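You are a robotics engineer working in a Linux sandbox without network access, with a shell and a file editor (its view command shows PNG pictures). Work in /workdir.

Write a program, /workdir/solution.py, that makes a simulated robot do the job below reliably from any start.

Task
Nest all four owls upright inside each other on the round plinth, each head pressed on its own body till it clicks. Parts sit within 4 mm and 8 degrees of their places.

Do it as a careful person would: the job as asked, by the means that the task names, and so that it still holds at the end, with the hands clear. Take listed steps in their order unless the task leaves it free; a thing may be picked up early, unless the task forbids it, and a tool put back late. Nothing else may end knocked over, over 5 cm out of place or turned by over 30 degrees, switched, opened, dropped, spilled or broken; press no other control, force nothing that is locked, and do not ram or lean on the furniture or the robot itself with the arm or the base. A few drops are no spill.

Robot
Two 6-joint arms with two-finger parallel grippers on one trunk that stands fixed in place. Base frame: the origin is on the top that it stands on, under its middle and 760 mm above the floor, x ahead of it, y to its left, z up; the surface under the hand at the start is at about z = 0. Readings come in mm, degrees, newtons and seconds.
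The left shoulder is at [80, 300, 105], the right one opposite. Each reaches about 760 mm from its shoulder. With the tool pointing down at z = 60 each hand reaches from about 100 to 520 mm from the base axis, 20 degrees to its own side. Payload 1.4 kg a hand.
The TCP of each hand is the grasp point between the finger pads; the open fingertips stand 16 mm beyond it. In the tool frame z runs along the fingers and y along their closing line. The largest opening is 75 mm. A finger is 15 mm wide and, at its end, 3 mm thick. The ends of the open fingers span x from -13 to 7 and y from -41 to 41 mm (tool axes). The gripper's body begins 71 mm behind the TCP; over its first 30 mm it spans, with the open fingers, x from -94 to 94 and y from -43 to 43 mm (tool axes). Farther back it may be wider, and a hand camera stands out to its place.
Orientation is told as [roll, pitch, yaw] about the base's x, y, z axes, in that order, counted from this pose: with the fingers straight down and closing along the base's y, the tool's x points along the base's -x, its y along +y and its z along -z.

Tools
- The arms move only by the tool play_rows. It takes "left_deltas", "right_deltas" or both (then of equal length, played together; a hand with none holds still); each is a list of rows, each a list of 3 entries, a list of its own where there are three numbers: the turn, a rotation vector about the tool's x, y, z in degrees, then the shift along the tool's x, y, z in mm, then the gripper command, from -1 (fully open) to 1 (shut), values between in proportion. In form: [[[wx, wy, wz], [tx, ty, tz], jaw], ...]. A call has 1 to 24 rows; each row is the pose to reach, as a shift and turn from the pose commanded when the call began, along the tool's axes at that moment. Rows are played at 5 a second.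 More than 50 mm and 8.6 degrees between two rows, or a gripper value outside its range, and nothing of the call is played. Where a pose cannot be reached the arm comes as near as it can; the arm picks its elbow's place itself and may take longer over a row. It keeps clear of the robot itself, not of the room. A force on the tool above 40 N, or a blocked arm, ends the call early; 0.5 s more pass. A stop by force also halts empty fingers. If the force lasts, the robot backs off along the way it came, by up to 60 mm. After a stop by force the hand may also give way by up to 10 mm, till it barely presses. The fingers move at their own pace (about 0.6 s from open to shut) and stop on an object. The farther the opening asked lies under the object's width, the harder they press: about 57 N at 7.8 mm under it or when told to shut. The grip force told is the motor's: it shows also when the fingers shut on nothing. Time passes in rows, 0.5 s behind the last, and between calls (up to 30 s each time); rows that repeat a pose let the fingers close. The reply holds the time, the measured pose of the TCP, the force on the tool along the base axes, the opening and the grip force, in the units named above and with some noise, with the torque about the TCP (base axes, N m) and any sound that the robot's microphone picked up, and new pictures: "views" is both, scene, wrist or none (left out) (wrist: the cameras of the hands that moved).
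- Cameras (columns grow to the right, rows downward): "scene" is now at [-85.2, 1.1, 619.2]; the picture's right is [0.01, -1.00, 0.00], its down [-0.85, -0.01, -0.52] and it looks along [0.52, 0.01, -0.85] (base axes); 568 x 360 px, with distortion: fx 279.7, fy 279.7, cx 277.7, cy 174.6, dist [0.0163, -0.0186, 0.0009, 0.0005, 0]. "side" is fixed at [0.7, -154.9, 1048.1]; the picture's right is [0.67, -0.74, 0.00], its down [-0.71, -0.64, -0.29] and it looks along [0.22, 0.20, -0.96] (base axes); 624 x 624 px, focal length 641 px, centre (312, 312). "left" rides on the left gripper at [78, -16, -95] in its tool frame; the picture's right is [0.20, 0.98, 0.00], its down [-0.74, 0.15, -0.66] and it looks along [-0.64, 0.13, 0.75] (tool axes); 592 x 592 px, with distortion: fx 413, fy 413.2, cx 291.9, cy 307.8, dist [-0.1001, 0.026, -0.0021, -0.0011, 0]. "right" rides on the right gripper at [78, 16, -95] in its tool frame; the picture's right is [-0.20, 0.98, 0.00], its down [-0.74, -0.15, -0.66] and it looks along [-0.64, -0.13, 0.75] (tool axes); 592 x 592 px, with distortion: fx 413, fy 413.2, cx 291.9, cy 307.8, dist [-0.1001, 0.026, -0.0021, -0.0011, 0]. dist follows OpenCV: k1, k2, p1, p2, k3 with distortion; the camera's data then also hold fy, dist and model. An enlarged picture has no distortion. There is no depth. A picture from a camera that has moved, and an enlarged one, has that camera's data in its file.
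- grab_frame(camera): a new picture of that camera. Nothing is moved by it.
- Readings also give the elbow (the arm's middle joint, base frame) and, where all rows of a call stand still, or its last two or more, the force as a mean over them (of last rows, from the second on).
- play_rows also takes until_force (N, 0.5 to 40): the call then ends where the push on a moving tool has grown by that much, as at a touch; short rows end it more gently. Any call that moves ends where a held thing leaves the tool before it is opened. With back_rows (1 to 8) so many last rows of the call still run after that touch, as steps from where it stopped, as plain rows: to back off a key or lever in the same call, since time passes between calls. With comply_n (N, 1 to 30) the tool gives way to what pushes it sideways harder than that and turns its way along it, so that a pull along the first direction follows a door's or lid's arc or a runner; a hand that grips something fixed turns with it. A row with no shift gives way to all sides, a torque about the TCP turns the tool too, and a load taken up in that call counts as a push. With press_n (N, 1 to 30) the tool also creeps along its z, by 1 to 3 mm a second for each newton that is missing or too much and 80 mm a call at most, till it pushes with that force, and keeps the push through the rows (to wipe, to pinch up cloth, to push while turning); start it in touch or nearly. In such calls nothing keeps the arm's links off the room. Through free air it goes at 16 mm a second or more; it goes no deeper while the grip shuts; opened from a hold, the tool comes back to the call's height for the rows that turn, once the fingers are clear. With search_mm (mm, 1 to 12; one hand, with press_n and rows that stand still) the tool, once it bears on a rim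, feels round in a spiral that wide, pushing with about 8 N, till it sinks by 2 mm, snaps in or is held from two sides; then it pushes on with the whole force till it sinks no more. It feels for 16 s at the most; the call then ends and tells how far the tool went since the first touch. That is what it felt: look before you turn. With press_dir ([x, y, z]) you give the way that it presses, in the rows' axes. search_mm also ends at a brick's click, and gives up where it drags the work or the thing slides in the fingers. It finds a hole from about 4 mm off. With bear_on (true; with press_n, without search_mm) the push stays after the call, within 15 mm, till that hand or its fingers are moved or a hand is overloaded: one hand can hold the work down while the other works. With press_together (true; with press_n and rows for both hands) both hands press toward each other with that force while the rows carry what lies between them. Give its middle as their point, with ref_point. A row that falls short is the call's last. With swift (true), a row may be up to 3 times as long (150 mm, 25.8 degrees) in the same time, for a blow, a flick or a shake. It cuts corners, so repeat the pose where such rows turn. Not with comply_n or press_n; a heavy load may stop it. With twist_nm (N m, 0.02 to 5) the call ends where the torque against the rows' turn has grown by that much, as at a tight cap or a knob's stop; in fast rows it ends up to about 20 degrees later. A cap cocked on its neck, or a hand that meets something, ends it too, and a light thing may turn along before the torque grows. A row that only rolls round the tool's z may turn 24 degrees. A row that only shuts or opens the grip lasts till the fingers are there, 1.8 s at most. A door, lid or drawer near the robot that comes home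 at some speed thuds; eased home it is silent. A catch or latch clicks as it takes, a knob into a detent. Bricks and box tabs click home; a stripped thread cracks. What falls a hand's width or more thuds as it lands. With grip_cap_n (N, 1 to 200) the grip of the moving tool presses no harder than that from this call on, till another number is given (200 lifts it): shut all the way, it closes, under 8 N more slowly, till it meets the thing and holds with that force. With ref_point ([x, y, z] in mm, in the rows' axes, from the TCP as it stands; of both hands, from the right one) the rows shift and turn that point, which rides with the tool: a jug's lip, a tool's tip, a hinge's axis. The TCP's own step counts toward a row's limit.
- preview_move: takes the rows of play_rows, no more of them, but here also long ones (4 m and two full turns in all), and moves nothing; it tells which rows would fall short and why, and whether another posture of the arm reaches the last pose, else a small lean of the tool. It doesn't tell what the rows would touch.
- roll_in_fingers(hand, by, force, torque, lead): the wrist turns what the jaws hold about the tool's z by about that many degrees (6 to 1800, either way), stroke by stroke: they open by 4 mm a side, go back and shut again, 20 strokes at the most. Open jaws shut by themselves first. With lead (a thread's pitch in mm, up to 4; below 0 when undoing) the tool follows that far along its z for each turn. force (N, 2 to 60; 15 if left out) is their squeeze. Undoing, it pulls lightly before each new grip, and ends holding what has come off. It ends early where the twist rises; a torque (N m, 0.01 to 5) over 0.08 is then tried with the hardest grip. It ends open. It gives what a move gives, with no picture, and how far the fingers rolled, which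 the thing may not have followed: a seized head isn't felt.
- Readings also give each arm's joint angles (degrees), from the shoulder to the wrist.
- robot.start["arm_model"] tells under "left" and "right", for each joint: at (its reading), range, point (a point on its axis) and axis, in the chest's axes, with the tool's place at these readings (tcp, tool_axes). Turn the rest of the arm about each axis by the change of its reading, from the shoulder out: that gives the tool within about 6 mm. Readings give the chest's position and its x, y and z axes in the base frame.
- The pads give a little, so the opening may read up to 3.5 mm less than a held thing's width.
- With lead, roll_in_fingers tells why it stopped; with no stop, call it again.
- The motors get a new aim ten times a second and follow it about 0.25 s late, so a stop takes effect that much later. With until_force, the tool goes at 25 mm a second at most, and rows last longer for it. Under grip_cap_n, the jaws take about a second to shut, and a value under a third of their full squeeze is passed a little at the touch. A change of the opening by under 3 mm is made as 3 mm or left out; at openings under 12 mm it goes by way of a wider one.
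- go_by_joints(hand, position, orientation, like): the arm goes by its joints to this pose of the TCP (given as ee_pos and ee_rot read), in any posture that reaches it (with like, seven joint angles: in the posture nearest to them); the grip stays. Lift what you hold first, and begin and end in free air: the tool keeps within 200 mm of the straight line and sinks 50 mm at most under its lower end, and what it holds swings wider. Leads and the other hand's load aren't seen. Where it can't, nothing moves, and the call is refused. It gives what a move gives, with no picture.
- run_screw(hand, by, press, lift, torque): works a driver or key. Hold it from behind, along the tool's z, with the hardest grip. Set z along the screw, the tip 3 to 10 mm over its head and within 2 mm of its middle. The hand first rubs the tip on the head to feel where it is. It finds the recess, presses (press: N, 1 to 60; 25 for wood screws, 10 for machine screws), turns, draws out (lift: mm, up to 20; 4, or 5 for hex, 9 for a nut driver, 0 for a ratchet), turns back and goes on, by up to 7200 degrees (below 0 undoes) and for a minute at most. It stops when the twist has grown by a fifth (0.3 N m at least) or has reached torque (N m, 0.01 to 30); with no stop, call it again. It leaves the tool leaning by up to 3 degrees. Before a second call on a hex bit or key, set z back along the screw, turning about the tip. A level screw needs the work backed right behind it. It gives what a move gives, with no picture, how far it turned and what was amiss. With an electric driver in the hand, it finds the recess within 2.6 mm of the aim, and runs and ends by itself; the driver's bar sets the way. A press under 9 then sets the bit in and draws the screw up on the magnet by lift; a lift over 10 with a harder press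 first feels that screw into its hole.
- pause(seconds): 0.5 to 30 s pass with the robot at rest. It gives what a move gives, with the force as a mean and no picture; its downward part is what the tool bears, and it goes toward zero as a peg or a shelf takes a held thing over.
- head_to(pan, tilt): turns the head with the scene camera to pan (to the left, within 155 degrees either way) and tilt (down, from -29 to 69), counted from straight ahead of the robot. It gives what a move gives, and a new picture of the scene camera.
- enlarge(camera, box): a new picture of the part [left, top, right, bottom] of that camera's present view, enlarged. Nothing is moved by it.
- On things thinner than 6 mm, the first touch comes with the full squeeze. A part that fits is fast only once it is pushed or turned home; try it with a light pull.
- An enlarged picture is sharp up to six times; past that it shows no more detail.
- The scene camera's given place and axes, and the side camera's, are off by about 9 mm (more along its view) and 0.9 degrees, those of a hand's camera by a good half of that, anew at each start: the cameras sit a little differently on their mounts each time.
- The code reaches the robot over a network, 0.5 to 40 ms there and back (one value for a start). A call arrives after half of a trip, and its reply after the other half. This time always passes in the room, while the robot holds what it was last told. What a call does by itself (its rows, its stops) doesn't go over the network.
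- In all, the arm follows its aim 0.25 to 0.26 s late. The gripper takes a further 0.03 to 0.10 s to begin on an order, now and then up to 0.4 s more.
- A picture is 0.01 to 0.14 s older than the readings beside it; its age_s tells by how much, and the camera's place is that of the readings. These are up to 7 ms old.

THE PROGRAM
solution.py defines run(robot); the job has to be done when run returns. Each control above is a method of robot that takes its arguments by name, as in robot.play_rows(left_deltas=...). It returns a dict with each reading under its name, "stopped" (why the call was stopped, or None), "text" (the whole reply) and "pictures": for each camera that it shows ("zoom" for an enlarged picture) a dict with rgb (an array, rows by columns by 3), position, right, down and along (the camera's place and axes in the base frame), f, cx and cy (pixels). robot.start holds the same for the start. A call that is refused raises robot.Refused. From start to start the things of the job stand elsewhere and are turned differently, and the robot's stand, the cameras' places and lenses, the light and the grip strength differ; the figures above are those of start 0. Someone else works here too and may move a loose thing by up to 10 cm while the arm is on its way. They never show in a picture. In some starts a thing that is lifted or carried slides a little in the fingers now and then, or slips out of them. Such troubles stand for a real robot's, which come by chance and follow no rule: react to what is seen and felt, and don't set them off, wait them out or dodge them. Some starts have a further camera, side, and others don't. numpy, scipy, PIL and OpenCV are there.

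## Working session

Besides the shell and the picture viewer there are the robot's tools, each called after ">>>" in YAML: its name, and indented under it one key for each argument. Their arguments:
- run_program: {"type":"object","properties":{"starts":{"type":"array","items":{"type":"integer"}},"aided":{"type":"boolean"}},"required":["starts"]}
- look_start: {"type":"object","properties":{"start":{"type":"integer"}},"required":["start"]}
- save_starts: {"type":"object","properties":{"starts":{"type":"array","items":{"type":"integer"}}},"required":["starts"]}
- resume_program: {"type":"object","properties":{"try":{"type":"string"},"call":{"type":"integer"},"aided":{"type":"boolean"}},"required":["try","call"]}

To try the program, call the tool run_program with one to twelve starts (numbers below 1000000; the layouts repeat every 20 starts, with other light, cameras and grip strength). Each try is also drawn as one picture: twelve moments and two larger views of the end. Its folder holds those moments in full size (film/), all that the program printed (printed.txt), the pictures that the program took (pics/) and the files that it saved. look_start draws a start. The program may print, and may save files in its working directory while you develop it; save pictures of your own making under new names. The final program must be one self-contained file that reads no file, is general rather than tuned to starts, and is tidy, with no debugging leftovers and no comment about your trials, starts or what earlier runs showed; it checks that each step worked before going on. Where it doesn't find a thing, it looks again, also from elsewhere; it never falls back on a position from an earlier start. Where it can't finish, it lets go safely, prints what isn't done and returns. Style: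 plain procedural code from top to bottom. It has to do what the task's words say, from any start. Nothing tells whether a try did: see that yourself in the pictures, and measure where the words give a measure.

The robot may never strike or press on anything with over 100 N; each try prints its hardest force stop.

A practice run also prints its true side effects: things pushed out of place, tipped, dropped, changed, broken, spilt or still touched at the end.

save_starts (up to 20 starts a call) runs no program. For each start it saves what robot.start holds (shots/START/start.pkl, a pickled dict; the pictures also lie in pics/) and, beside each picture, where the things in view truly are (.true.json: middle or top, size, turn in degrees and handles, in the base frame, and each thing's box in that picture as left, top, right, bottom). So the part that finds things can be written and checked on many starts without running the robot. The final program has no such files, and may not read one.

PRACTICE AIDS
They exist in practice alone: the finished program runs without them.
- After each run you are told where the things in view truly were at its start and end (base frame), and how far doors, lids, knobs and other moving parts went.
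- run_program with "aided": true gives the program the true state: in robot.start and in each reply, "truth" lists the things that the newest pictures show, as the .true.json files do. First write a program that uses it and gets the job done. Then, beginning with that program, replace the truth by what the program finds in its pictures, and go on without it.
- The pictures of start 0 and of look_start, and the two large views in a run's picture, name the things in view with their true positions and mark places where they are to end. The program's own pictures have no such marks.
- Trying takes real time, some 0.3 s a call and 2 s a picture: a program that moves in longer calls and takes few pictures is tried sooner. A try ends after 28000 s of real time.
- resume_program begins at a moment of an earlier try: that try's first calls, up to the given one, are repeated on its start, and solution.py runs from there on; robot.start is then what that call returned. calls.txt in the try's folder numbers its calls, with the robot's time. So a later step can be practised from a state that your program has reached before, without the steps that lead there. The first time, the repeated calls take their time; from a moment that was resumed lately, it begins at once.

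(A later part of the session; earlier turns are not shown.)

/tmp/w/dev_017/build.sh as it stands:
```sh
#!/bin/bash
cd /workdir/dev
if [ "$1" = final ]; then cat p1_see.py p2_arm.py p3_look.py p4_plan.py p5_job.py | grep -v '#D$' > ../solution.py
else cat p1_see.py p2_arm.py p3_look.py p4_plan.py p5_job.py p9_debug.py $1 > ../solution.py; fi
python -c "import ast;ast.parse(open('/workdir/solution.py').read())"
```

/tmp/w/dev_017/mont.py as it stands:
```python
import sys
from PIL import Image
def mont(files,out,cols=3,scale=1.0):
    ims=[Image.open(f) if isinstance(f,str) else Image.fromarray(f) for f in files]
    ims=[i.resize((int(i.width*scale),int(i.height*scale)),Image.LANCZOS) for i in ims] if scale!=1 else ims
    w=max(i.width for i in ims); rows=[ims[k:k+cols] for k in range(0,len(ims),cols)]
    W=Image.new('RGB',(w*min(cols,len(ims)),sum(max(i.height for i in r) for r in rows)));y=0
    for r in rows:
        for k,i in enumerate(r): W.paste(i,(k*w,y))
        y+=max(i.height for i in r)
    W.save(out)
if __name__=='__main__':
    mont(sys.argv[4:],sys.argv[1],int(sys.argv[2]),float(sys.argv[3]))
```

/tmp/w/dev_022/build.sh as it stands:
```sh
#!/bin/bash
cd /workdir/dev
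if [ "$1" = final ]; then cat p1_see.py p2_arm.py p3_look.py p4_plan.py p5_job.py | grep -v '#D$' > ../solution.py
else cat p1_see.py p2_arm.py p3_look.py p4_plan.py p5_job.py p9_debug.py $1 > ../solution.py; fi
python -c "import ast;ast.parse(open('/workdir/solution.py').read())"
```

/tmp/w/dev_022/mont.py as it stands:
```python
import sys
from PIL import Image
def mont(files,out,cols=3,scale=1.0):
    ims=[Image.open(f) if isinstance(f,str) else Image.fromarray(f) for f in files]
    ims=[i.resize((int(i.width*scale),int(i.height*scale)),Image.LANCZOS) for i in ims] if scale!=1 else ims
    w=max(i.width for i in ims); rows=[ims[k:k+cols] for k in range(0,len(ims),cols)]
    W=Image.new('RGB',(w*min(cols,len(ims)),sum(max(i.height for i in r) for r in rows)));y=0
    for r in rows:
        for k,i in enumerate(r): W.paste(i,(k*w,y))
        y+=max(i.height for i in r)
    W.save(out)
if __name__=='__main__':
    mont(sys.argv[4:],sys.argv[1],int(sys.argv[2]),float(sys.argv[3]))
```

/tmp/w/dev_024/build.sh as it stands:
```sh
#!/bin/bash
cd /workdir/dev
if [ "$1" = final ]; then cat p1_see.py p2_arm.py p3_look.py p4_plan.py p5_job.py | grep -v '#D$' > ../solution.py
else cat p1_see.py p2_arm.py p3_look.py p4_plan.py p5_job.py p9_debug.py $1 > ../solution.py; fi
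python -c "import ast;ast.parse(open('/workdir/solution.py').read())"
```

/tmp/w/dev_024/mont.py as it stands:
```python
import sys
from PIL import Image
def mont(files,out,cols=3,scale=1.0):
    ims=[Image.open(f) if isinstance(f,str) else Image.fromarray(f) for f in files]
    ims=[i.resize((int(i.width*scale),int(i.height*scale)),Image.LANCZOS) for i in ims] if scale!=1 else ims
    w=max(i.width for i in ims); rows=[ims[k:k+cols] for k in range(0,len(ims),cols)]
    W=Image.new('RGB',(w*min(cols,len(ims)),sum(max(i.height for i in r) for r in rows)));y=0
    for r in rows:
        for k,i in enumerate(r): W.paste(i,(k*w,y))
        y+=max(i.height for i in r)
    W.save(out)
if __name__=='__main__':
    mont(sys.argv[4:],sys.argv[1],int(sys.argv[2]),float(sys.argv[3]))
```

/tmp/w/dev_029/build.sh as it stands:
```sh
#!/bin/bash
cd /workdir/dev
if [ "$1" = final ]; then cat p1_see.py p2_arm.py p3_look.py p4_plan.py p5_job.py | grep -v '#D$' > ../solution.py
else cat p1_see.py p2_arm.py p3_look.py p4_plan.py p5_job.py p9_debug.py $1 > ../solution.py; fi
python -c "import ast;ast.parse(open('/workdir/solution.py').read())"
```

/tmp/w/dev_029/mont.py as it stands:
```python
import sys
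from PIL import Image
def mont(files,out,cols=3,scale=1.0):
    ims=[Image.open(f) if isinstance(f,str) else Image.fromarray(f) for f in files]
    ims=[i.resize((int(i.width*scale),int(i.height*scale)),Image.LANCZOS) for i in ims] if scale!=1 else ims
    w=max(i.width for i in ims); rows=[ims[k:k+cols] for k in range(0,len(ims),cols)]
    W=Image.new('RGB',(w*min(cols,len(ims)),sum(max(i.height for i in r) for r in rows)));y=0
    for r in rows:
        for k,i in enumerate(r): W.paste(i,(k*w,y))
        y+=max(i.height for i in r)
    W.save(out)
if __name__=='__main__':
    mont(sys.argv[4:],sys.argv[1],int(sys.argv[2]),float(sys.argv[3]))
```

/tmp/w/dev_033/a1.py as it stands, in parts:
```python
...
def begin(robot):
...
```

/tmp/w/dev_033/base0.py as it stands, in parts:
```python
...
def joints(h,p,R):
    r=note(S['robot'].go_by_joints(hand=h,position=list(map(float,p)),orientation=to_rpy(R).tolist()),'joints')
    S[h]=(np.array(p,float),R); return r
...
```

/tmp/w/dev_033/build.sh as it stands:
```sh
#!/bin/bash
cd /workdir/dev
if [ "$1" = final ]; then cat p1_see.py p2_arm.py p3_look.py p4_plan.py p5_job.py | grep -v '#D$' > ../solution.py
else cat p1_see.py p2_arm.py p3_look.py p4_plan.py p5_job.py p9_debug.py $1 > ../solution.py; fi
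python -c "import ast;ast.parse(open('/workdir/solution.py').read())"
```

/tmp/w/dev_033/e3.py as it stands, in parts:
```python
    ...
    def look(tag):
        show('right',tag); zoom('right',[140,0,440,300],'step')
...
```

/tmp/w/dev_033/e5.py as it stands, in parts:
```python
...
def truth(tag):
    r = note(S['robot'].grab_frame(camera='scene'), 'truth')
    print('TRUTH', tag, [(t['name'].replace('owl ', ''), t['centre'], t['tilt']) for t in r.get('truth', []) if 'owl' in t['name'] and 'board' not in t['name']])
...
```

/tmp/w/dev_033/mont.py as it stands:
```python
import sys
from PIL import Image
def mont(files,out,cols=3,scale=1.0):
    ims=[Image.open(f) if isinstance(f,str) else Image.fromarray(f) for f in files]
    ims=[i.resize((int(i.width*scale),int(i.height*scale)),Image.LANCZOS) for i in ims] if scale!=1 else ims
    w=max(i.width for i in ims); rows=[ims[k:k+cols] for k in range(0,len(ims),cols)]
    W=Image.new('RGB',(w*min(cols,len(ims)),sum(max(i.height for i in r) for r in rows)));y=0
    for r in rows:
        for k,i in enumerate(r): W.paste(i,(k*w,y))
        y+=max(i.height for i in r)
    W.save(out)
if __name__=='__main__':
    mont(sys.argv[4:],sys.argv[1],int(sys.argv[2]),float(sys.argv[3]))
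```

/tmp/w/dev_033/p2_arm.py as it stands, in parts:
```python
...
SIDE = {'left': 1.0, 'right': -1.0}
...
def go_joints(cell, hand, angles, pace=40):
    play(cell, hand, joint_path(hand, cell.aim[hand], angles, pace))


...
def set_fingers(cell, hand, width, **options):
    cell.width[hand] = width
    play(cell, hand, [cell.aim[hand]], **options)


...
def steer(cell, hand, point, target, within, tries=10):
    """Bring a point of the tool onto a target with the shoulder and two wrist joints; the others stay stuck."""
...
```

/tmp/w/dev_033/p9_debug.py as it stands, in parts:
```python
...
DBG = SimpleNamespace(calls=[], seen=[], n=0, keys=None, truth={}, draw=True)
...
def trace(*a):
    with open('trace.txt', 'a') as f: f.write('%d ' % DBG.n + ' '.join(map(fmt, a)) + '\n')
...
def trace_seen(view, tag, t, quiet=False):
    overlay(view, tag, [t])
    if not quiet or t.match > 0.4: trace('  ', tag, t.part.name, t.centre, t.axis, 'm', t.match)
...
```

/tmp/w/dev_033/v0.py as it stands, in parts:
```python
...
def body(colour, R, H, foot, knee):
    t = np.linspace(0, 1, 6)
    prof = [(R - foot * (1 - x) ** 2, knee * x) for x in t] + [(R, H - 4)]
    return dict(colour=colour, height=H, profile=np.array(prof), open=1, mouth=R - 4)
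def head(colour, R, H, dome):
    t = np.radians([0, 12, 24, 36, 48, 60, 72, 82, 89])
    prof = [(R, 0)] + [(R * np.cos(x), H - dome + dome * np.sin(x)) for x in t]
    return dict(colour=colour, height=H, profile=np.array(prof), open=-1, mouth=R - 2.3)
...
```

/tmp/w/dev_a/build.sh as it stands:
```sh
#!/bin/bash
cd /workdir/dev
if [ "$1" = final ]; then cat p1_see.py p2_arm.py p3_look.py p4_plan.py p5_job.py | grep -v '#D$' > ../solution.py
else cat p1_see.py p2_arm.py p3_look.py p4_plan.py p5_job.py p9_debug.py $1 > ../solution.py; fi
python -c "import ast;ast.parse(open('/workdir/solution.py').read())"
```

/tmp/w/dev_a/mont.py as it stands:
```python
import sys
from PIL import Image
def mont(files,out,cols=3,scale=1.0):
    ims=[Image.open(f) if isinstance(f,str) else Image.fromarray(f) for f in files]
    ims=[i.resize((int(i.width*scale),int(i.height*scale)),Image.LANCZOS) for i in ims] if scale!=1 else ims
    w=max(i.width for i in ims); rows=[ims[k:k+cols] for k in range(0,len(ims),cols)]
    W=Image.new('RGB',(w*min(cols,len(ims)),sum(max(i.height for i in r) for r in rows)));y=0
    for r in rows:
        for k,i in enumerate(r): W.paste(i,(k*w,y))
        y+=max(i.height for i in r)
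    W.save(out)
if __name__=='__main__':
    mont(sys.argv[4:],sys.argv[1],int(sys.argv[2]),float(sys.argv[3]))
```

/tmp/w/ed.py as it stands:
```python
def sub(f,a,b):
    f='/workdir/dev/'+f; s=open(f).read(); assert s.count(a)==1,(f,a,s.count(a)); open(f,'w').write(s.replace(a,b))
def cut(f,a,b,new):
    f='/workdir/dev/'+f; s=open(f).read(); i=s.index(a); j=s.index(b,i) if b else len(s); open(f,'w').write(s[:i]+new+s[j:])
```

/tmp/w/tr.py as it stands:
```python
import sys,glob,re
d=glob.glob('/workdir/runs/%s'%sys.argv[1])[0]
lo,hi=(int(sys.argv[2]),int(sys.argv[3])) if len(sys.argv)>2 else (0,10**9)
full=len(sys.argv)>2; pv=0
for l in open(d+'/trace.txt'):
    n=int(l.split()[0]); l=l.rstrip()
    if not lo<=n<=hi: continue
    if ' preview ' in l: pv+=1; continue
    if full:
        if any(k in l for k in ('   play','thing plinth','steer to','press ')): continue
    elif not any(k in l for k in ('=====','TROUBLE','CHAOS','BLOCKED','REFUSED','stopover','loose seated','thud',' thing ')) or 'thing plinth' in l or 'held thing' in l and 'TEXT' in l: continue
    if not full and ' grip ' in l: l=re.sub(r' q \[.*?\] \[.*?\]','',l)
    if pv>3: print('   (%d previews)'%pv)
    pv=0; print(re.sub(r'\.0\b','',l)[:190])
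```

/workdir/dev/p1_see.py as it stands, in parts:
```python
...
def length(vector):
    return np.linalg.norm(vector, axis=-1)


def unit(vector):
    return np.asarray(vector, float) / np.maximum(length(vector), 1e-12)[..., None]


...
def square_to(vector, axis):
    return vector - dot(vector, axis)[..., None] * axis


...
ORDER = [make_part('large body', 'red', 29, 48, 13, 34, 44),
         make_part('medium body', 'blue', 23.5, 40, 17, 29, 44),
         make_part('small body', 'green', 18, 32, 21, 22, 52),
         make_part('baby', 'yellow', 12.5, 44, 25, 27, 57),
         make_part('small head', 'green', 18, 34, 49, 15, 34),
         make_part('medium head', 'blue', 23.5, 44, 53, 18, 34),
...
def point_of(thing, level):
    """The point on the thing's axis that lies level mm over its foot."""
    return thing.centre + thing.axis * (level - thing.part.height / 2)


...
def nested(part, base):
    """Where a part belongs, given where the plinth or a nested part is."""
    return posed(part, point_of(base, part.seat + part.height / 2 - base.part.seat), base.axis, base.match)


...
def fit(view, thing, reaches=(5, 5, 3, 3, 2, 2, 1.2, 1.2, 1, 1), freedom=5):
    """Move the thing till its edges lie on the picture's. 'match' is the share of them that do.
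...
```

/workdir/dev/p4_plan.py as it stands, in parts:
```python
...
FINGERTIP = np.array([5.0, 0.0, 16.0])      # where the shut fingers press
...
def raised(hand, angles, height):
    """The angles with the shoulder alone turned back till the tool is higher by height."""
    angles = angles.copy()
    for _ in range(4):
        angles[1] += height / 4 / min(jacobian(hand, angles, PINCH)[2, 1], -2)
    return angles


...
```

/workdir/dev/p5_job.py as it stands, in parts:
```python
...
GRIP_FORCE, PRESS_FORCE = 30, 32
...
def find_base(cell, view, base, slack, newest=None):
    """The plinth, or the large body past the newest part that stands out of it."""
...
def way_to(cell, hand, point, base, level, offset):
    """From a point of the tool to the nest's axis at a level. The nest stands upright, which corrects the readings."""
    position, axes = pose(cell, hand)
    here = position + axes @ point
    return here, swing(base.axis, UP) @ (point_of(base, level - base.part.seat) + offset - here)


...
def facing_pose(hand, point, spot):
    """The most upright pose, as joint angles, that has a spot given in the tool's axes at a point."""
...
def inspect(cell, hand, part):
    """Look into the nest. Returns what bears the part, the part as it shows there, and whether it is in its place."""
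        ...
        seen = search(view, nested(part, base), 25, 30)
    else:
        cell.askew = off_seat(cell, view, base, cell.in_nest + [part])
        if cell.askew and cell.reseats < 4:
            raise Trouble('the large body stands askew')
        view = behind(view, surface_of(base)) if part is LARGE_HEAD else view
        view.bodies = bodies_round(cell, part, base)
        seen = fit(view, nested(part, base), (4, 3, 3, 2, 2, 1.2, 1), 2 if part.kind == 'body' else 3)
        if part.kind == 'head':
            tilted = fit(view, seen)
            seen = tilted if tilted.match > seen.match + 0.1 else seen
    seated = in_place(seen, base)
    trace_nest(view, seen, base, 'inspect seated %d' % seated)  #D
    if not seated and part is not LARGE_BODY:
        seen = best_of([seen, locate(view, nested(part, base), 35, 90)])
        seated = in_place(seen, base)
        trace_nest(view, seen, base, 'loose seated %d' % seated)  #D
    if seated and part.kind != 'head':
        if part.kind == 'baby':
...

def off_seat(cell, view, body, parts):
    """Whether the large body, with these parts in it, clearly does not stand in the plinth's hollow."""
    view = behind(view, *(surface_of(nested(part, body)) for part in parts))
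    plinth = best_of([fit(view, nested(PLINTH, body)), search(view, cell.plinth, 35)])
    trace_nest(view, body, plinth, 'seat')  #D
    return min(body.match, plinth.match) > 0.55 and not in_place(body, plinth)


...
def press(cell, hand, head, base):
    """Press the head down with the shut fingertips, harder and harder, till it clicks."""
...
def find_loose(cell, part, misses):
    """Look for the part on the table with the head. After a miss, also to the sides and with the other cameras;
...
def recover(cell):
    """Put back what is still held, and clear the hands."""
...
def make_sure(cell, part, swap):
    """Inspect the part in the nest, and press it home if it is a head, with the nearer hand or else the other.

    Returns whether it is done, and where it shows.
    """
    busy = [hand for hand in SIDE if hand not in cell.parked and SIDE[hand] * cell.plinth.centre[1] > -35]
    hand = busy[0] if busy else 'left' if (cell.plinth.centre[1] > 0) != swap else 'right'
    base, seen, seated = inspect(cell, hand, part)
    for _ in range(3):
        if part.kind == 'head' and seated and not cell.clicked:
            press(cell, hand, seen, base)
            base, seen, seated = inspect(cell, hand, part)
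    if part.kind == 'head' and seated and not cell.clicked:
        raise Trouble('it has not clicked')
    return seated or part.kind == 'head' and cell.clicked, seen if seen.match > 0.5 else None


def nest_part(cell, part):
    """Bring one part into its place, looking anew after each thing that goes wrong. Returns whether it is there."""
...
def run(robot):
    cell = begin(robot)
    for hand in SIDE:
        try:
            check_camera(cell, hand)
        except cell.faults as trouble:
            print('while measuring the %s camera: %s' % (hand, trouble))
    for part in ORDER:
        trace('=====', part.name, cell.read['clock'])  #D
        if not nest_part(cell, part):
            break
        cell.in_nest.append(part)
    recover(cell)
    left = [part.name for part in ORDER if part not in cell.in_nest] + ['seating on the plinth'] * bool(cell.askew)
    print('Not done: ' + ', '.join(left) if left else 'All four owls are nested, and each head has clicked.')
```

```bash
cd /workdir/dev; python /tmp/w/tr.py 034_start52 | grep -n -A6 -B1 'medium head' | head -30; grep -n 'seated' ../runs/034_start52/trace.txt | cut -c1-120; P=/workdir/runs/035_start208/pics; ls $P | grep png | sed 's/_zoom.png//; s/.png//' | tr '\n' ' ' | cut -c1-500
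```

```text
12-302   thing small head [146 69 22] tilt 5 m 0.82 true [153, 49, 25] 0
13:379 ===== medium head 344.10
14:387   thing medium head [187 -26 26] tilt 1 m 0.90 true [192, -46, 30] 0
15-438    loose seated 0 foot 52.5 off [-2.3 -1.5] tilt 12.3 m 0.96 0.94 base [243.3 -122.1 37.7] [-0.00 -0.07]
16-514 ===== large head 436.80
17-523   thing large head [208 188 37] tilt 14 m 0.89 true [218, 168, 32] 12
23:60    inspect seated 1 foot 13.4 off [-0.93 -0.40] tilt 0.3 m 0.99 0.89 base [243.8 -121.0 8.3] [-0.01 -0.07]
49:130    inspect seated 1 foot 17.0 off [-0.46 0.47] tilt 0.0 m 1.00 0.99 base [243.0 -123.7 36.7] [0.00 -0.07]
73:183    inspect seated 1 foot 21.0 off [-0.91 -0.20] tilt 0.0 m 1.00 0.98 base [243.2 -123.4 36.8] [-0.00 -0.07]
109:294    inspect seated 1 foot 27.9 off [-2.9 -2.1] tilt 0.0 m 0.87 0.98 base [242.8 -123.1 36.8] [0.00 -0.07]
135:361    inspect seated 1 foot 50.9 off [-1.0 -0.7] tilt 0.0 m 0.77 0.98 base [244.6 -122.2 37.5] [-0.00 -0.07]
147:379    inspect seated 1 foot 49.7 off [-0.76 -0.73] tilt 0.0 m 0.76 0.98 base [243.2 -122.6 37.3] [0.00 -0.07]
173:438    inspect seated 0 foot 52.5 off [-2.3 -1.5] tilt 12.3 m 0.96 0.94 base [243.3 -122.1 37.7] [-0.00 -0.07]
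174:438    loose seated 0 foot 52.5 off [-2.3 -1.5] tilt 12.3 m 0.96 0.94 base [243.3 -122.1 37.7] [-0.00 -0.07]
197:496    inspect seated 1 foot 52.9 off [0.29 -0.12] tilt 0.0 m 0.92 0.93 base [243.6 -122.2 37.6] [0.00 -0.07]
208:514    inspect seated 1 foot 51.7 off [0.55 -0.03] tilt 0.0 m 0.93 0.93 base [243.1 -121.6 37.6] [0.00 -0.07]
234:596    inspect seated 1 foot 56.6 off [0.31 0.15] tilt 0.0 m 0.93 0.92 base [244.6 -120.6 38.1] [0.01 -0.06]
245:613    inspect seated 1 foot 56.3 off [0.60 0.28] tilt 0.0 m 0.96 0.93 base [243.6 -120.7 36.8] [0.00 -0.07]
000_left 000_right 000_scene 000_side 009_right 014_scene 015 016 017 018 020 021 027 031 036 043 049 052 056 062 069 074_scene 075 076 077 078 080 100 104 107 112 136_scene 137 138 139 140 142 143 147 154 155_right 160_scene 161 162 163 164 165 167 168 174 178 183 189 195 197 200 211 213 218 229 233_scene 234 235 236 237 242 247 251 257 263 266 272 275 280 287 291_scene 292 293 294 295 300 304 308 315 321 323 330 336 341 347 351_scene 352 353 354 355 360 364 368 374 380 382 391 394 399 409 412 
```

```bash
cd /workdir/dev; P=/workdir/runs/035_start208/pics; python mont.py /tmp/w/m.png 5 0.45 $(for n in 069 075 078 080 100 104 107 112 139 140 142 143 147 154; do echo $P/${n}_zoom.png; done) $P/155_right.png  $(for n in 164 165 167 168 174; do echo $P/${n}_zoom.png; done)
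```

```text
(no output)
```

View /tmp/w/m.png

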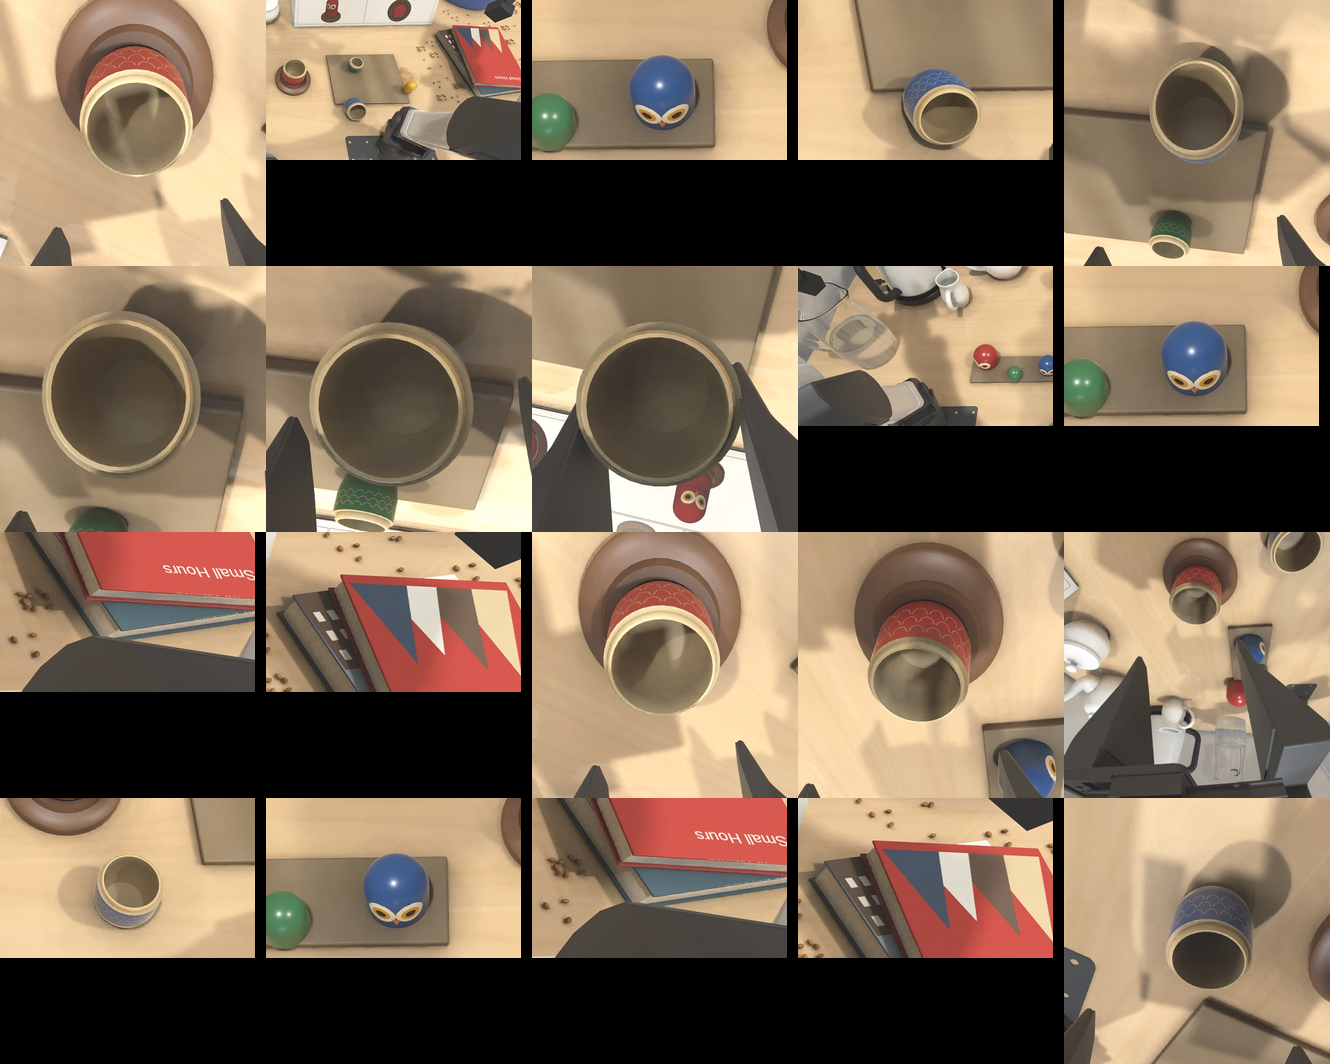

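```bash
cd /workdir/dev; sed -n 452,492p p5_job.py; cat > /tmp/w/x_b.py <<'E'

def truth_line(cell, tag):
    look(cell, 'right')
    b, s = DBG.truth['baby'], DBG.truth['large body']
    print(tag, np.array(b['centre']) - s['centre'], 'tilt', b.get('tilt'), 'large', s['centre'], s.get('tilt'))

def real_run(robot):
    pictures = {h: robot.grab_frame(camera=h)['pictures'][h] for h in SIDE}
    robot.start = dict(robot.pause(seconds=0.5), pictures=pictures)
    cell = begin(robot); cell.in_nest = ORDER[:3]
    print([cell.cameras[h].match for h in SIDE])
    part = ORDER[3]
    find_loose(cell, part, 0)
    base, seen, seated = inspect(cell, 'right', part)
    truth_line(cell, 'before')
    global PRESS_FORCE
    for PRESS_FORCE in (8, 14):
        press(cell, 'right', seen, base)
        base, seen, seated = inspect(cell, 'right', part)
        truth_line(cell, 'after %d' % PRESS_FORCE)
        if seated: break
E
./build.sh /tmp/w/x_b.py
```

```text
    known, cell.in_nest = cell.in_nest, parts
    try:
        grip = take(cell, body)
        cell.in_nest, cell.play = [], {}
        put_in(cell, grip)
    finally:
        cell.in_nest = known
    lift(cell, grip.hand, 160)


def press(cell, hand, head, base):
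    """Press the head down with the shut fingertips, harder and harder, till it clicks."""
    part = head.part
    crown = point_of(head, part.height - 0.9 * part.radius) + base.axis * 0.9 * part.radius
    offset = crown - point_of(base, part.seat + part.height - base.part.seat)
    set_fingers(cell, hand, 0, grip_cap_n=GRIP_FORCE)
    for height in (22, 9):
        here, way = way_to(cell, hand, FINGERTIP, base, part.seat + part.height, offset)
        go_joints(cell, hand, raised(hand, facing_pose(hand, here + way, FINGERTIP), height), pace=15)
        view = look(cell, hand, [base.centre, here + way], 42)
        base = find_base(cell, view, base, 4, part)
        trace_seen(view, 'base', base)  #D
    here, way = way_to(cell, hand, FINGERTIP, base, part.seat + part.height + 2.5, offset)
    miss = steer(cell, hand, FINGERTIP, here + way, 0.8)
    trace('tip miss', miss)  #D
    lower_by_shoulder(cell, hand, FINGERTIP, 2 - miss[2])
    start = joints(cell, hand)
    lead = np.degrees(np.degrees(-jacobian(hand, start, FINGERTIP)[2]) / STIFFNESS)
    for force in range(5, PRESS_FORCE + 1, 3):
        heard = cell.clicked
        go_joints(cell, hand, start + lead * force + STICKS * [0, 1, 1, 0, 0, 0], pace=10)
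        slip = pose(cell, hand)[0] - tool_pose(hand, start)[0]
        trace('press', force, cell.read[hand + '_wrist_force'], 'slip', slip, 'CLICK' * cell.clicked)  #D
        if heard or np.linalg.norm(slip[:2]) > 9:
            break
    trace_seen(look(cell, hand, [head.centre], 60), 'pressed', head, quiet=True)  #D
    go_joints(cell, hand, start, pace=10)
    go_joints(cell, hand, raised(hand, start, 35), pace=12)


# ---------------------------------------------------------------- the job
```

>>> resume_program:
  try: "035_start203"
  call: 317
  aided: true

```text
start 203: the program ran to its end; ended at 346 s after 55 calls; force stops 0; side effects: none; picture: runs/036_start203/film.png
truly, at the start (base frame, mm): large owl body middle [318.0, -263.0, 32.0], turned -21.0 degrees; medium owl body middle [221.0, -150.0, 28.0], turned -111.0 degrees; small owl body middle [325.0, -187.0, 24.0], turned 84.0 degrees; baby owl middle [130.0, -215.0, 12.0], turned -70.0 degrees; large owl head middle [187.0, 240.0, 35.0], turned -90.0 degrees; medium owl head middle [187.0, 87.0, 30.0], turned -90.0 degrees; small owl head middle [201.0, 176.0, 25.0], turned -99.0 degrees; milk jug middle [395.0, 355.0, 50.0], turned -170.0 degrees; leaflet middle [554.0, -252.0, 133.0], turned -93.0 degrees; teapot lid middle [549.0, 233.0, 129.0], turned 110.0 degrees; teapot middle [550.0, 230.0, 59.0], turned 110.0 degrees; owl body board middle [256.0, -225.0, 4.0], turned -84.0 degrees; kettle middle [457.0, 503.0, 114.0], turned 165.0 degrees; kettle lid middle [484.0, 496.0, 215.0], turned to -0.0 degrees (shut 0.0, open 82.0); kettle base middle [487.0, 495.0, 12.0], turned 165.0 degrees; owl head board middle [187.0, 165.0, 4.0], turned -90.0 degrees
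truly, at the end (base frame, mm): large owl body middle [250.0, -40.0, 37.0], turned 39.0 degrees; medium owl body middle [250.0, -41.0, 37.0], turned -95.0 degrees; small owl body middle [250.0, -40.0, 37.0], turned 110.0 degrees; baby owl middle [251.0, -39.0, 53.0], turned 74.0 degrees; large owl head middle [187.0, 240.0, 35.0], turned -90.0 degrees; medium owl head middle [187.0, 87.0, 30.0], turned -90.0 degrees; small owl head middle [201.0, 176.0, 25.0], turned -99.0 degrees; owl plinth middle [250.0, -40.0, 9.0], turned -90.0 degrees; owl body board middle [256.0, -225.0, 4.0], turned -84.0 degrees; sugar bowl lid middle [480.0, 30.0, 76.0], turned 90.0 degrees; owl head board middle [187.0, 165.0, 4.0], turned -90.0 degrees; sugar bowl middle [480.0, 30.0, 33.0], turned 90.0 degrees; kettle lid middle [484.0, 496.0, 215.0], turned to -0.0 degrees (shut 0.0, open 82.0); water jug middle [240.0, 570.0, 105.0], turned 110.0 degrees; kettle middle [457.0, 503.0, 114.0], turned 165.0 degrees; milk jug middle [395.0, 355.0, 50.0], turned -170.0 degrees
truly, parts that move: kettle lid turns from 0 (shut) to 82 (open) degrees: -0 at the start, -0 to -0 on the way, -0 at the end; kettle switch turns from 0 (shut) to 14 (open) degrees: 0 at the start, 0 to 0 on the way, 0 at the end
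[np.float64(0.9583333333333334), np.float64(0.9861111111111112)]
before [ 2.  1. 16.] tilt 18 large [250.0, -40.0, 37.0] 0
after 8 [ 1.  1. 16.] tilt 18 large [250.0, -40.0, 37.0] 0
after 14 [ 1.  1. 16.] tilt 18 large [250.0, -40.0, 37.0] 0
```

```bash
cd /workdir/dev; cp -r /workdir/dev /tmp/w/dev_035; python - <<'E'
exec(open('/tmp/w/ed.py').read())
f='p5_job.py'
sub(f,'''        if part.kind == 'head':
            tilted = fit(view, seen)
''','''        if part.kind == 'head' or hung_up(seen, base):
            tilted = fit(view, seen)
''')
sub(f,'''def off_seat(cell, view, body, parts):
''','''def hung_up(seen, base):
    """Whether this is the baby, caught part of the way down the small body."""
    off = seen.centre - nested(seen.part, base).centre
    return (seen.part.kind == 'baby' and seen.match > 0.5 and 4.5 < off @ base.axis < 15
            and length(square_to(off, base.axis)) < 10)


def off_seat(cell, view, body, parts):
''')
cut(f,'def press(cell, hand, head, base):','''    here, way = way_to(cell, hand, FINGERTIP, base, part.seat + part.height + 2.5, offset)
''','''def crown_offset(thing, base):
    """From where the top of a dome belongs to its highest point."""
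    part = thing.part
    crown = point_of(thing, part.height - 0.9 * part.radius) + base.axis * 0.9 * part.radius
    return crown - point_of(base, part.seat + part.height - base.part.seat)


def point_at(cell, hand, part, base, offset):
    """Bring the shut fingertips over where the part's top belongs, with an offset. Returns the base as seen from there."""
    set_fingers(cell, hand, 0, grip_cap_n=GRIP_FORCE)
    for height in (22, 9):
        here, way = way_to(cell, hand, FINGERTIP, base, part.seat + part.height, offset)
        go_joints(cell, hand, raised(hand, facing_pose(hand, here + way, FINGERTIP), height), pace=15)
        view = look(cell, hand, [base.centre, here + way], 42)
        base = find_base(cell, view, base, 4, part)
        trace_seen(view, 'base', base)  #D
    return base


def nudge(cell, hand, baby, base):
    """Brush the leaning baby's dome toward the middle, so that its foot comes free and it sinks."""
    part, offset = baby.part, crown_offset(baby, base)
    side, level = unit(square_to(offset, base.axis)), offset @ base.axis - 6
    base = point_at(cell, hand, part, base, 32 * side + (level + 3) * base.axis)
    for far in (32, 24, 16, 8):
        here, way = way_to(cell, hand, FINGERTIP, base, part.seat + part.height + level, far * side)
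        miss = steer(cell, hand, FINGERTIP, here + way, 1.5, 4)
        trace('nudge', far, 'miss', miss)  #D
        trace_seen(look(cell, hand, [baby.centre], 60), 'nudged', baby, quiet=True)  #D
    go_joints(cell, hand, raised(hand, joints(cell, hand), 35), pace=12)


def press(cell, hand, head, base):
    """Press the head down with the shut fingertips, harder and harder, till it clicks."""
    part, offset = head.part, crown_offset(head, base)
    base = point_at(cell, hand, part, base, offset)
''')
sub(f,'''            press(cell, hand, seen, base)
            base, seen, seated = inspect(cell, hand, part)
''','''            press(cell, hand, seen, base)
        elif hung_up(seen, base):
            nudge(cell, hand, seen, base)
        else:
            break
        base, seen, seated = inspect(cell, hand, part)
''')
sub(f,'''"""Inspect the part in the nest, and press it home if it is a head, with the nearer hand or else the other.''','''"""Inspect the part in the nest and help it home, with the nearer hand or else the other.''')
E
grep -n -A14 '^def press' p5_job.py; grep -n -A24 '^def make_sure' p5_job.py
cat > /tmp/w/x_b.py <<'E'

def truth_line(cell, tag):
    look(cell, 'right')
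    b, s = DBG.truth['baby'], DBG.truth['large body']
    print(tag, np.array(b['centre']) - s['centre'], 'tilt', b.get('tilt'), 'large', s['centre'], s.get('tilt'))

def real_run(robot):
    pictures = {h: robot.grab_frame(camera=h)['pictures'][h] for h in SIDE}
    robot.start = dict(robot.pause(seconds=0.5), pictures=pictures)
    cell = begin(robot); cell.in_nest = ORDER[:3]
    part = ORDER[3]
    find_loose(cell, part, 0)
    truth_line(cell, 'before')
    print(make_sure(cell, part, SWAP)[0])
    truth_line(cell, 'after')
SWAP = False
E
./build.sh /tmp/w/x_b.py
```

```text
501:def press(cell, hand, head, base):
502-    """Press the head down with the shut fingertips, harder and harder, till it clicks."""
503-    part, offset = head.part, crown_offset(head, base)
504-    base = point_at(cell, hand, part, base, offset)
505-    here, way = way_to(cell, hand, FINGERTIP, base, part.seat + part.height + 2.5, offset)
506-    miss = steer(cell, hand, FINGERTIP, here + way, 0.8)
507-    trace('tip miss', miss)  #D
508-    lower_by_shoulder(cell, hand, FINGERTIP, 2 - miss[2])
509-    start = joints(cell, hand)
510-    lead = np.degrees(np.degrees(-jacobian(hand, start, FINGERTIP)[2]) / STIFFNESS)
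511-    for force in range(5, PRESS_FORCE + 1, 3):
512-        heard = cell.clicked
513-        go_joints(cell, hand, start + lead * force + STICKS * [0, 1, 1, 0, 0, 0], pace=10)
514-        slip = pose(cell, hand)[0] - tool_pose(hand, start)[0]
515-        trace('press', force, cell.read[hand + '_wrist_force'], 'slip', slip, 'CLICK' * cell.clicked)  #D
583:def make_sure(cell, part, swap):
584-    """Inspect the part in the nest and help it home, with the nearer hand or else the other.
585-
586-    Returns whether it is done, and where it shows.
587-    """
588-    busy = [hand for hand in SIDE if hand not in cell.parked and SIDE[hand] * cell.plinth.centre[1] > -35]
589-    hand = busy[0] if busy else 'left' if (cell.plinth.centre[1] > 0) != swap else 'right'
590-    base, seen, seated = inspect(cell, hand, part)
591-    for _ in range(3):
592-        if part.kind == 'head' and seated and not cell.clicked:
593-            press(cell, hand, seen, base)
594-        elif hung_up(seen, base):
595-            nudge(cell, hand, seen, base)
596-        else:
597-            break
598-        base, seen, seated = inspect(cell, hand, part)
599-    if part.kind == 'head' and seated and not cell.clicked:
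600-        raise Trouble('it has not clicked')
601-    return seated or part.kind == 'head' and cell.clicked, seen if seen.match > 0.5 else None
602-
603-
604-def nest_part(cell, part):
605-    """Bring one part into its place, looking anew after each thing that goes wrong. Returns whether it is there."""
606-    thing, put, swap, misses = None, False, False, 0
607-    cell.clicked, cell.tried, cell.reseats = False, [], 0
```

>>> resume_program:
  try: "035_start203"
  call: 317
  aided: true

```text
start 203: the program ran to its end; ended at 330 s after 38 calls; force stops 0; side effects: none; picture: runs/037_start203/film.png
truly, at the start (base frame, mm): large owl body middle [318.0, -263.0, 32.0], turned -21.0 degrees; medium owl body middle [221.0, -150.0, 28.0], turned -111.0 degrees; small owl body middle [325.0, -187.0, 24.0], turned 84.0 degrees; baby owl middle [130.0, -215.0, 12.0], turned -70.0 degrees; large owl head middle [187.0, 240.0, 35.0], turned -90.0 degrees; medium owl head middle [187.0, 87.0, 30.0], turned -90.0 degrees; small owl head middle [201.0, 176.0, 25.0], turned -99.0 degrees; milk jug middle [395.0, 355.0, 50.0], turned -170.0 degrees; leaflet middle [554.0, -252.0, 133.0], turned -93.0 degrees; teapot lid middle [549.0, 233.0, 129.0], turned 110.0 degrees; teapot middle [550.0, 230.0, 59.0], turned 110.0 degrees; owl body board middle [256.0, -225.0, 4.0], turned -84.0 degrees; kettle middle [457.0, 503.0, 114.0], turned 165.0 degrees; kettle lid middle [484.0, 496.0, 215.0], turned to -0.0 degrees (shut 0.0, open 82.0); kettle base middle [487.0, 495.0, 12.0], turned 165.0 degrees; owl head board middle [187.0, 165.0, 4.0], turned -90.0 degrees
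truly, at the end (base frame, mm): large owl body middle [250.0, -40.0, 37.0], turned 39.0 degrees; medium owl body middle [250.0, -41.0, 37.0], turned -94.0 degrees; small owl body middle [249.0, -41.0, 37.0], turned 111.0 degrees; baby owl middle [248.0, -42.0, 47.0], turned 73.0 degrees; large owl head middle [187.0, 240.0, 35.0], turned -90.0 degrees; medium owl head middle [187.0, 87.0, 30.0], turned -90.0 degrees; small owl head middle [201.0, 176.0, 25.0], turned -99.0 degrees; owl plinth middle [250.0, -40.0, 9.0], turned -90.0 degrees; owl body board middle [256.0, -225.0, 4.0], turned -84.0 degrees; owl head board middle [187.0, 165.0, 4.0], turned -90.0 degrees; sugar bowl lid middle [480.0, 30.0, 76.0], turned 90.0 degrees; sugar bowl middle [480.0, 30.0, 33.0], turned 90.0 degrees; kettle lid middle [484.0, 496.0, 215.0], turned to -0.0 degrees (shut 0.0, open 82.0); water jug middle [240.0, 570.0, 105.0], turned 110.0 degrees; kettle middle [457.0, 503.0, 114.0], turned 165.0 degrees; milk jug middle [395.0, 355.0, 50.0], turned -170.0 degrees
truly, parts that move: kettle lid turns from 0 (shut) to 82 (open) degrees: -0 at the start, -0 to -0 on the way, -0 at the end; kettle switch turns from 0 (shut) to 14 (open) degrees: 0 at the start, 0 to 0 on the way, 0 at the end
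before [ 2.  1. 16.] tilt 18 large [250.0, -40.0, 37.0] 0
True
after [-2. -2. 10.] tilt 0 large [250.0, -40.0, 37.0] 0
```

```bash
cd /workdir/dev; D=$(ls -d ../runs/037*); grep -v preview $D/trace.txt | cut -c1-150 | tail -22; python mont.py /tmp/w/m.png 4 0.6 $(ls $D/v*.jpg | tail -8)
```

```text
3 camera left [2.6 5.5 10.2] 0.95
3 camera right [-9.8 3.2 3.9] 0.99
18    seat foot 13.5 off [0.12 -0.13] tilt 0.2 m 0.98 0.89 base [248.8 -35.4 8.2] [0.00 -0.02]
18    inspect seated 0 foot 33.1 off [-3.6 -3.3] tilt 16.2 m 0.99 0.98 base [249.1 -36.0 36.7] [0.01 -0.02]
18    loose seated 0 foot 33.1 off [-3.6 -3.3] tilt 16.2 m 0.99 0.98 base [249.1 -36.0 36.7] [0.01 -0.02]
21    base large body [248.7 -35.3 36.6] [0.00 -0.02 1.00] m 0.98
23    base large body [248.0 -35.2 36.3] [0.00 -0.02 1.00] m 0.99
24 nudge 32 miss [-0.70 0.43 0.38]
25    nudged baby [250.1 -35.4 53.9] [0.21 0.18 0.96] m 0.99
26 nudge 24 miss [0.25 -0.50 0.38]
27    nudged baby [250.1 -35.4 53.9] [0.21 0.18 0.96] m 0.99
28 nudge 16 miss [-0.41 0.58 0.37]
29    nudged baby [250.1 -35.4 53.9] [0.21 0.18 0.96] m 0.99
32 nudge 8 miss [-1.1 0.4 -0.2]
33    nudged baby [250.1 -35.4 53.9] [0.21 0.18 0.96] m 0.99
37    seat foot 13.5 off [0.10 -0.15] tilt 0.5 m 0.98 0.92 base [248.6 -35.7 8.7] [-0.00 -0.02]
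37    inspect seated 1 foot 26.5 off [-2.6 -2.7] tilt 0.0 m 0.82 0.98 base [248.8 -36.4 37.2] [0.00 -0.02]
37    play medium body [-0.42 -0.63 -0.01] 1.00
37    play small body [-1.2 -1.5 -0.0] 0.71
```

View /tmp/w/m.png

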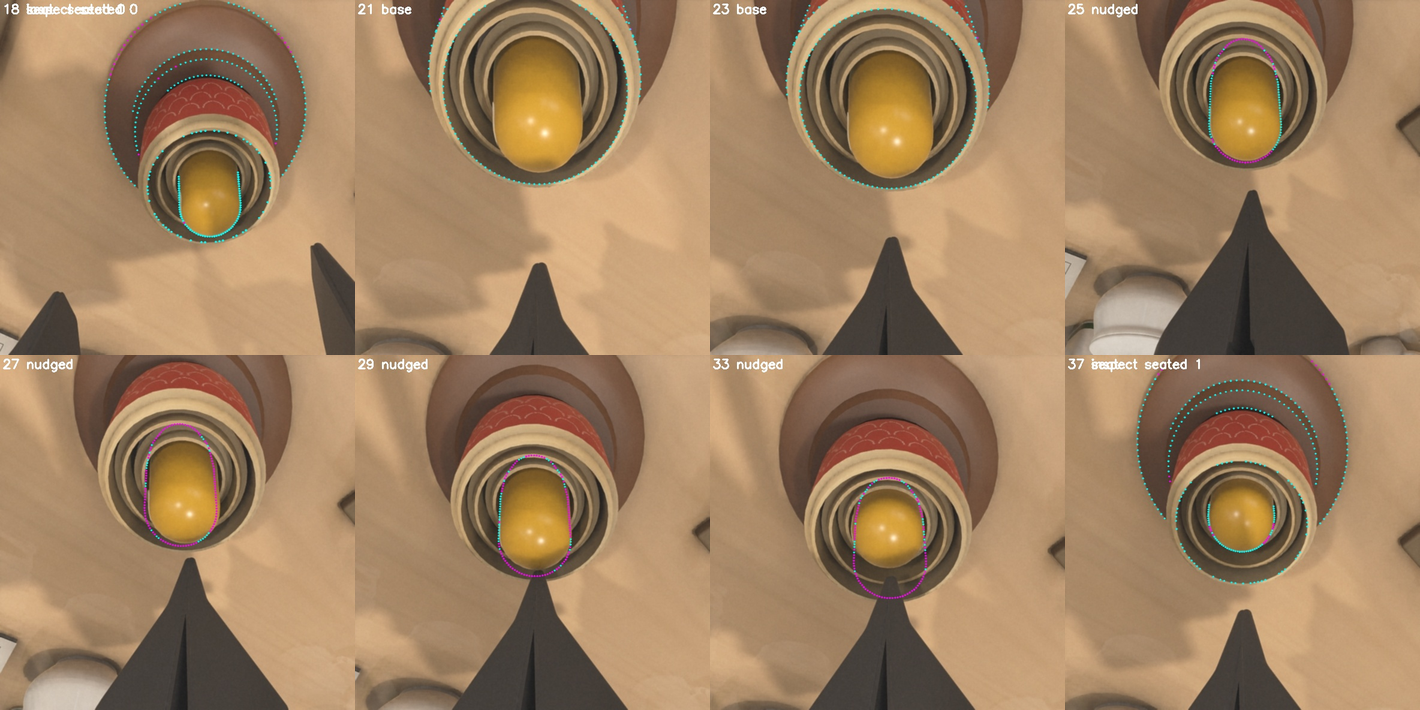

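```bash
cd /workdir/dev; python - <<'E'
s=open('/tmp/w/x_b.py').read()
s=s.replace("SWAP = False","""    cell.in_nest.append(part)
    for part in ORDER[4:]:
        if not nest_part(cell, part): break
        cell.in_nest.append(part)
    recover(cell)
    print([p.name for p in cell.in_nest])
SWAP = True""").replace("look(cell, 'right')","look(cell, 'left')")
open('/tmp/w/x_b.py','w').write(s)
E
./build.sh /tmp/w/x_b.py
```

```text
(no output)
```

>>> resume_program:
  try: "035_start203"
  call: 317
  aided: true

```text
start 203: the program ran to its end; ended at 619 s after 395 calls; force stops 0; side effects: none; picture: runs/038_start203/film.png
truly, at the start (base frame, mm): large owl body middle [318.0, -263.0, 32.0], turned -21.0 degrees; medium owl body middle [221.0, -150.0, 28.0], turned -111.0 degrees; small owl body middle [325.0, -187.0, 24.0], turned 84.0 degrees; baby owl middle [130.0, -215.0, 12.0], turned -70.0 degrees; large owl head middle [187.0, 240.0, 35.0], turned -90.0 degrees; medium owl head middle [187.0, 87.0, 30.0], turned -90.0 degrees; small owl head middle [201.0, 176.0, 25.0], turned -99.0 degrees; milk jug middle [395.0, 355.0, 50.0], turned -170.0 degrees; leaflet middle [554.0, -252.0, 133.0], turned -93.0 degrees; teapot lid middle [549.0, 233.0, 129.0], turned 110.0 degrees; teapot middle [550.0, 230.0, 59.0], turned 110.0 degrees; owl body board middle [256.0, -225.0, 4.0], turned -84.0 degrees; kettle middle [457.0, 503.0, 114.0], turned 165.0 degrees; kettle lid middle [484.0, 496.0, 215.0], turned to -0.0 degrees (shut 0.0, open 82.0); kettle base middle [487.0, 495.0, 12.0], turned 165.0 degrees; owl head board middle [187.0, 165.0, 4.0], turned -90.0 degrees
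truly, at the end (base frame, mm): large owl body middle [251.0, -41.0, 37.0], turned 41.0 degrees; medium owl body middle [251.0, -41.0, 37.0], turned -91.0 degrees; small owl body middle [250.0, -41.0, 37.0], turned 112.0 degrees; baby owl middle [250.0, -41.0, 47.0], turned 73.0 degrees; large owl head middle [251.0, -41.0, 84.0], turned -165.0 degrees; medium owl head middle [251.0, -41.0, 75.0], turned -90.0 degrees; small owl head middle [250.0, -41.0, 66.0], turned -82.0 degrees; kettle lid middle [484.0, 496.0, 215.0], turned to -0.0 degrees (shut 0.0, open 82.0); water jug middle [240.0, 570.0, 105.0], turned 110.0 degrees; kettle middle [457.0, 503.0, 114.0], turned 165.0 degrees; milk jug middle [395.0, 355.0, 50.0], turned -170.0 degrees; poetry book middle [300.0, -560.0, 33.0], turned 85.0 degrees; travel book middle [300.0, -560.0, 12.0], turned 98.0 degrees; owl body board middle [256.0, -225.0, 4.0], turned -84.0 degrees; teapot lid middle [549.0, 233.0, 129.0], turned 110.0 degrees; kettle switch middle [459.0, 603.0, 38.0], turned to 0.0 degrees (shut 0.0, open 14.0)
truly, parts that move: kettle lid turns from 0 (shut) to 82 (open) degrees: -0 at the start, -0 to -0 on the way, -0 at the end; kettle switch turns from 0 (shut) to 14 (open) degrees: 0 at the start, 0 to 0 on the way, 0 at the end
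before [ 2.  1. 16.] tilt 18 large [250.0, -40.0, 37.0] 0
False
after [-1.  0. 10.] tilt 0 large [250.0, -40.0, 37.0] 0
medium head: it is not in its place
['large body', 'medium body', 'small body', 'baby', 'small head', 'medium head', 'large head']
```

```bash
cd /workdir/dev; D=$(ls -d ../runs/038*); grep -v preview $D/trace.txt | grep -E 'nudge|seated' | grep -v nudged | cut -c1-150 | head -22; python mont.py /tmp/w/m.png 4 0.6 $(ls $D/v*.jpg | head -12 | tail -8)
```

```text
19    inspect seated 0 foot 22.7 off [-2.3 1.8] tilt 0.0 m 0.35 0.98 base [255.5 -44.2 40.1] [-0.03 0.00]
19    loose seated 0 foot 33.7 off [-1.8 -7.1] tilt 22.2 m 0.86 0.98 base [255.5 -44.2 40.1] [-0.03 0.00]
28 nudge 32 miss [0.37 -0.27 0.52]
30 nudge 24 miss [-0.60 -0.27 0.36]
32 nudge 16 miss [-1.0 -0.4 -0.1]
37 nudge 8 miss [-0.6 -0.4 -1.0]
42    inspect seated 0 foot 35.3 off [-5.2 6.0] tilt 0.0 m 0.86 0.98 base [255.1 -43.8 39.5] [-0.03 0.00]
42    loose seated 0 foot 38.4 off [-7.3 -8.3] tilt 26.7 m 0.88 0.98 base [255.1 -43.8 39.5] [-0.03 0.00]
48 nudge 32 miss [0.14 -0.34 0.10]
50 nudge 24 miss [-0.5 0.3 1.1]
52 nudge 16 miss [0.71 0.64 0.92]
54 nudge 8 miss [0.30 -0.83 0.68]
59    inspect seated 0 foot 35.0 off [-5.2 5.8] tilt 0.0 m 0.84 0.97 base [256.2 -43.1 39.5] [-0.03 0.00]
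59    loose seated 0 foot 38.4 off [-7.2 -8.4] tilt 26.7 m 0.86 0.97 base [256.2 -43.1 39.5] [-0.03 0.00]
65 nudge 32 miss [-0.4 -0.5 -1.3]
67 nudge 24 miss [-0.45 0.33 0.08]
70 nudge 16 miss [-0.64 0.01 -0.59]
73 nudge 8 miss [0.7 -0.1 -1.5]
78    inspect seated 0 foot 35.1 off [-5.3 5.8] tilt 0.0 m 0.83 0.97 base [256.2 -43.2 39.5] [-0.03 0.00]
78    loose seated 0 foot 38.6 off [8.2 1.6] tilt 26.6 m 0.88 0.97 base [256.2 -43.2 39.5] [-0.03 0.00]
147    inspect seated 1 foot 51.1 off [-1.3 -0.7] tilt 0.0 m 0.77 0.97 base [249.4 -36.4 36.8] [0.00 -0.02]
166    inspect seated 1 foot 49.9 off [-0.9 -1.2] tilt 0.0 m 0.84 0.98 base [248.9 -36.1 36.7] [0.01 -0.02]
```

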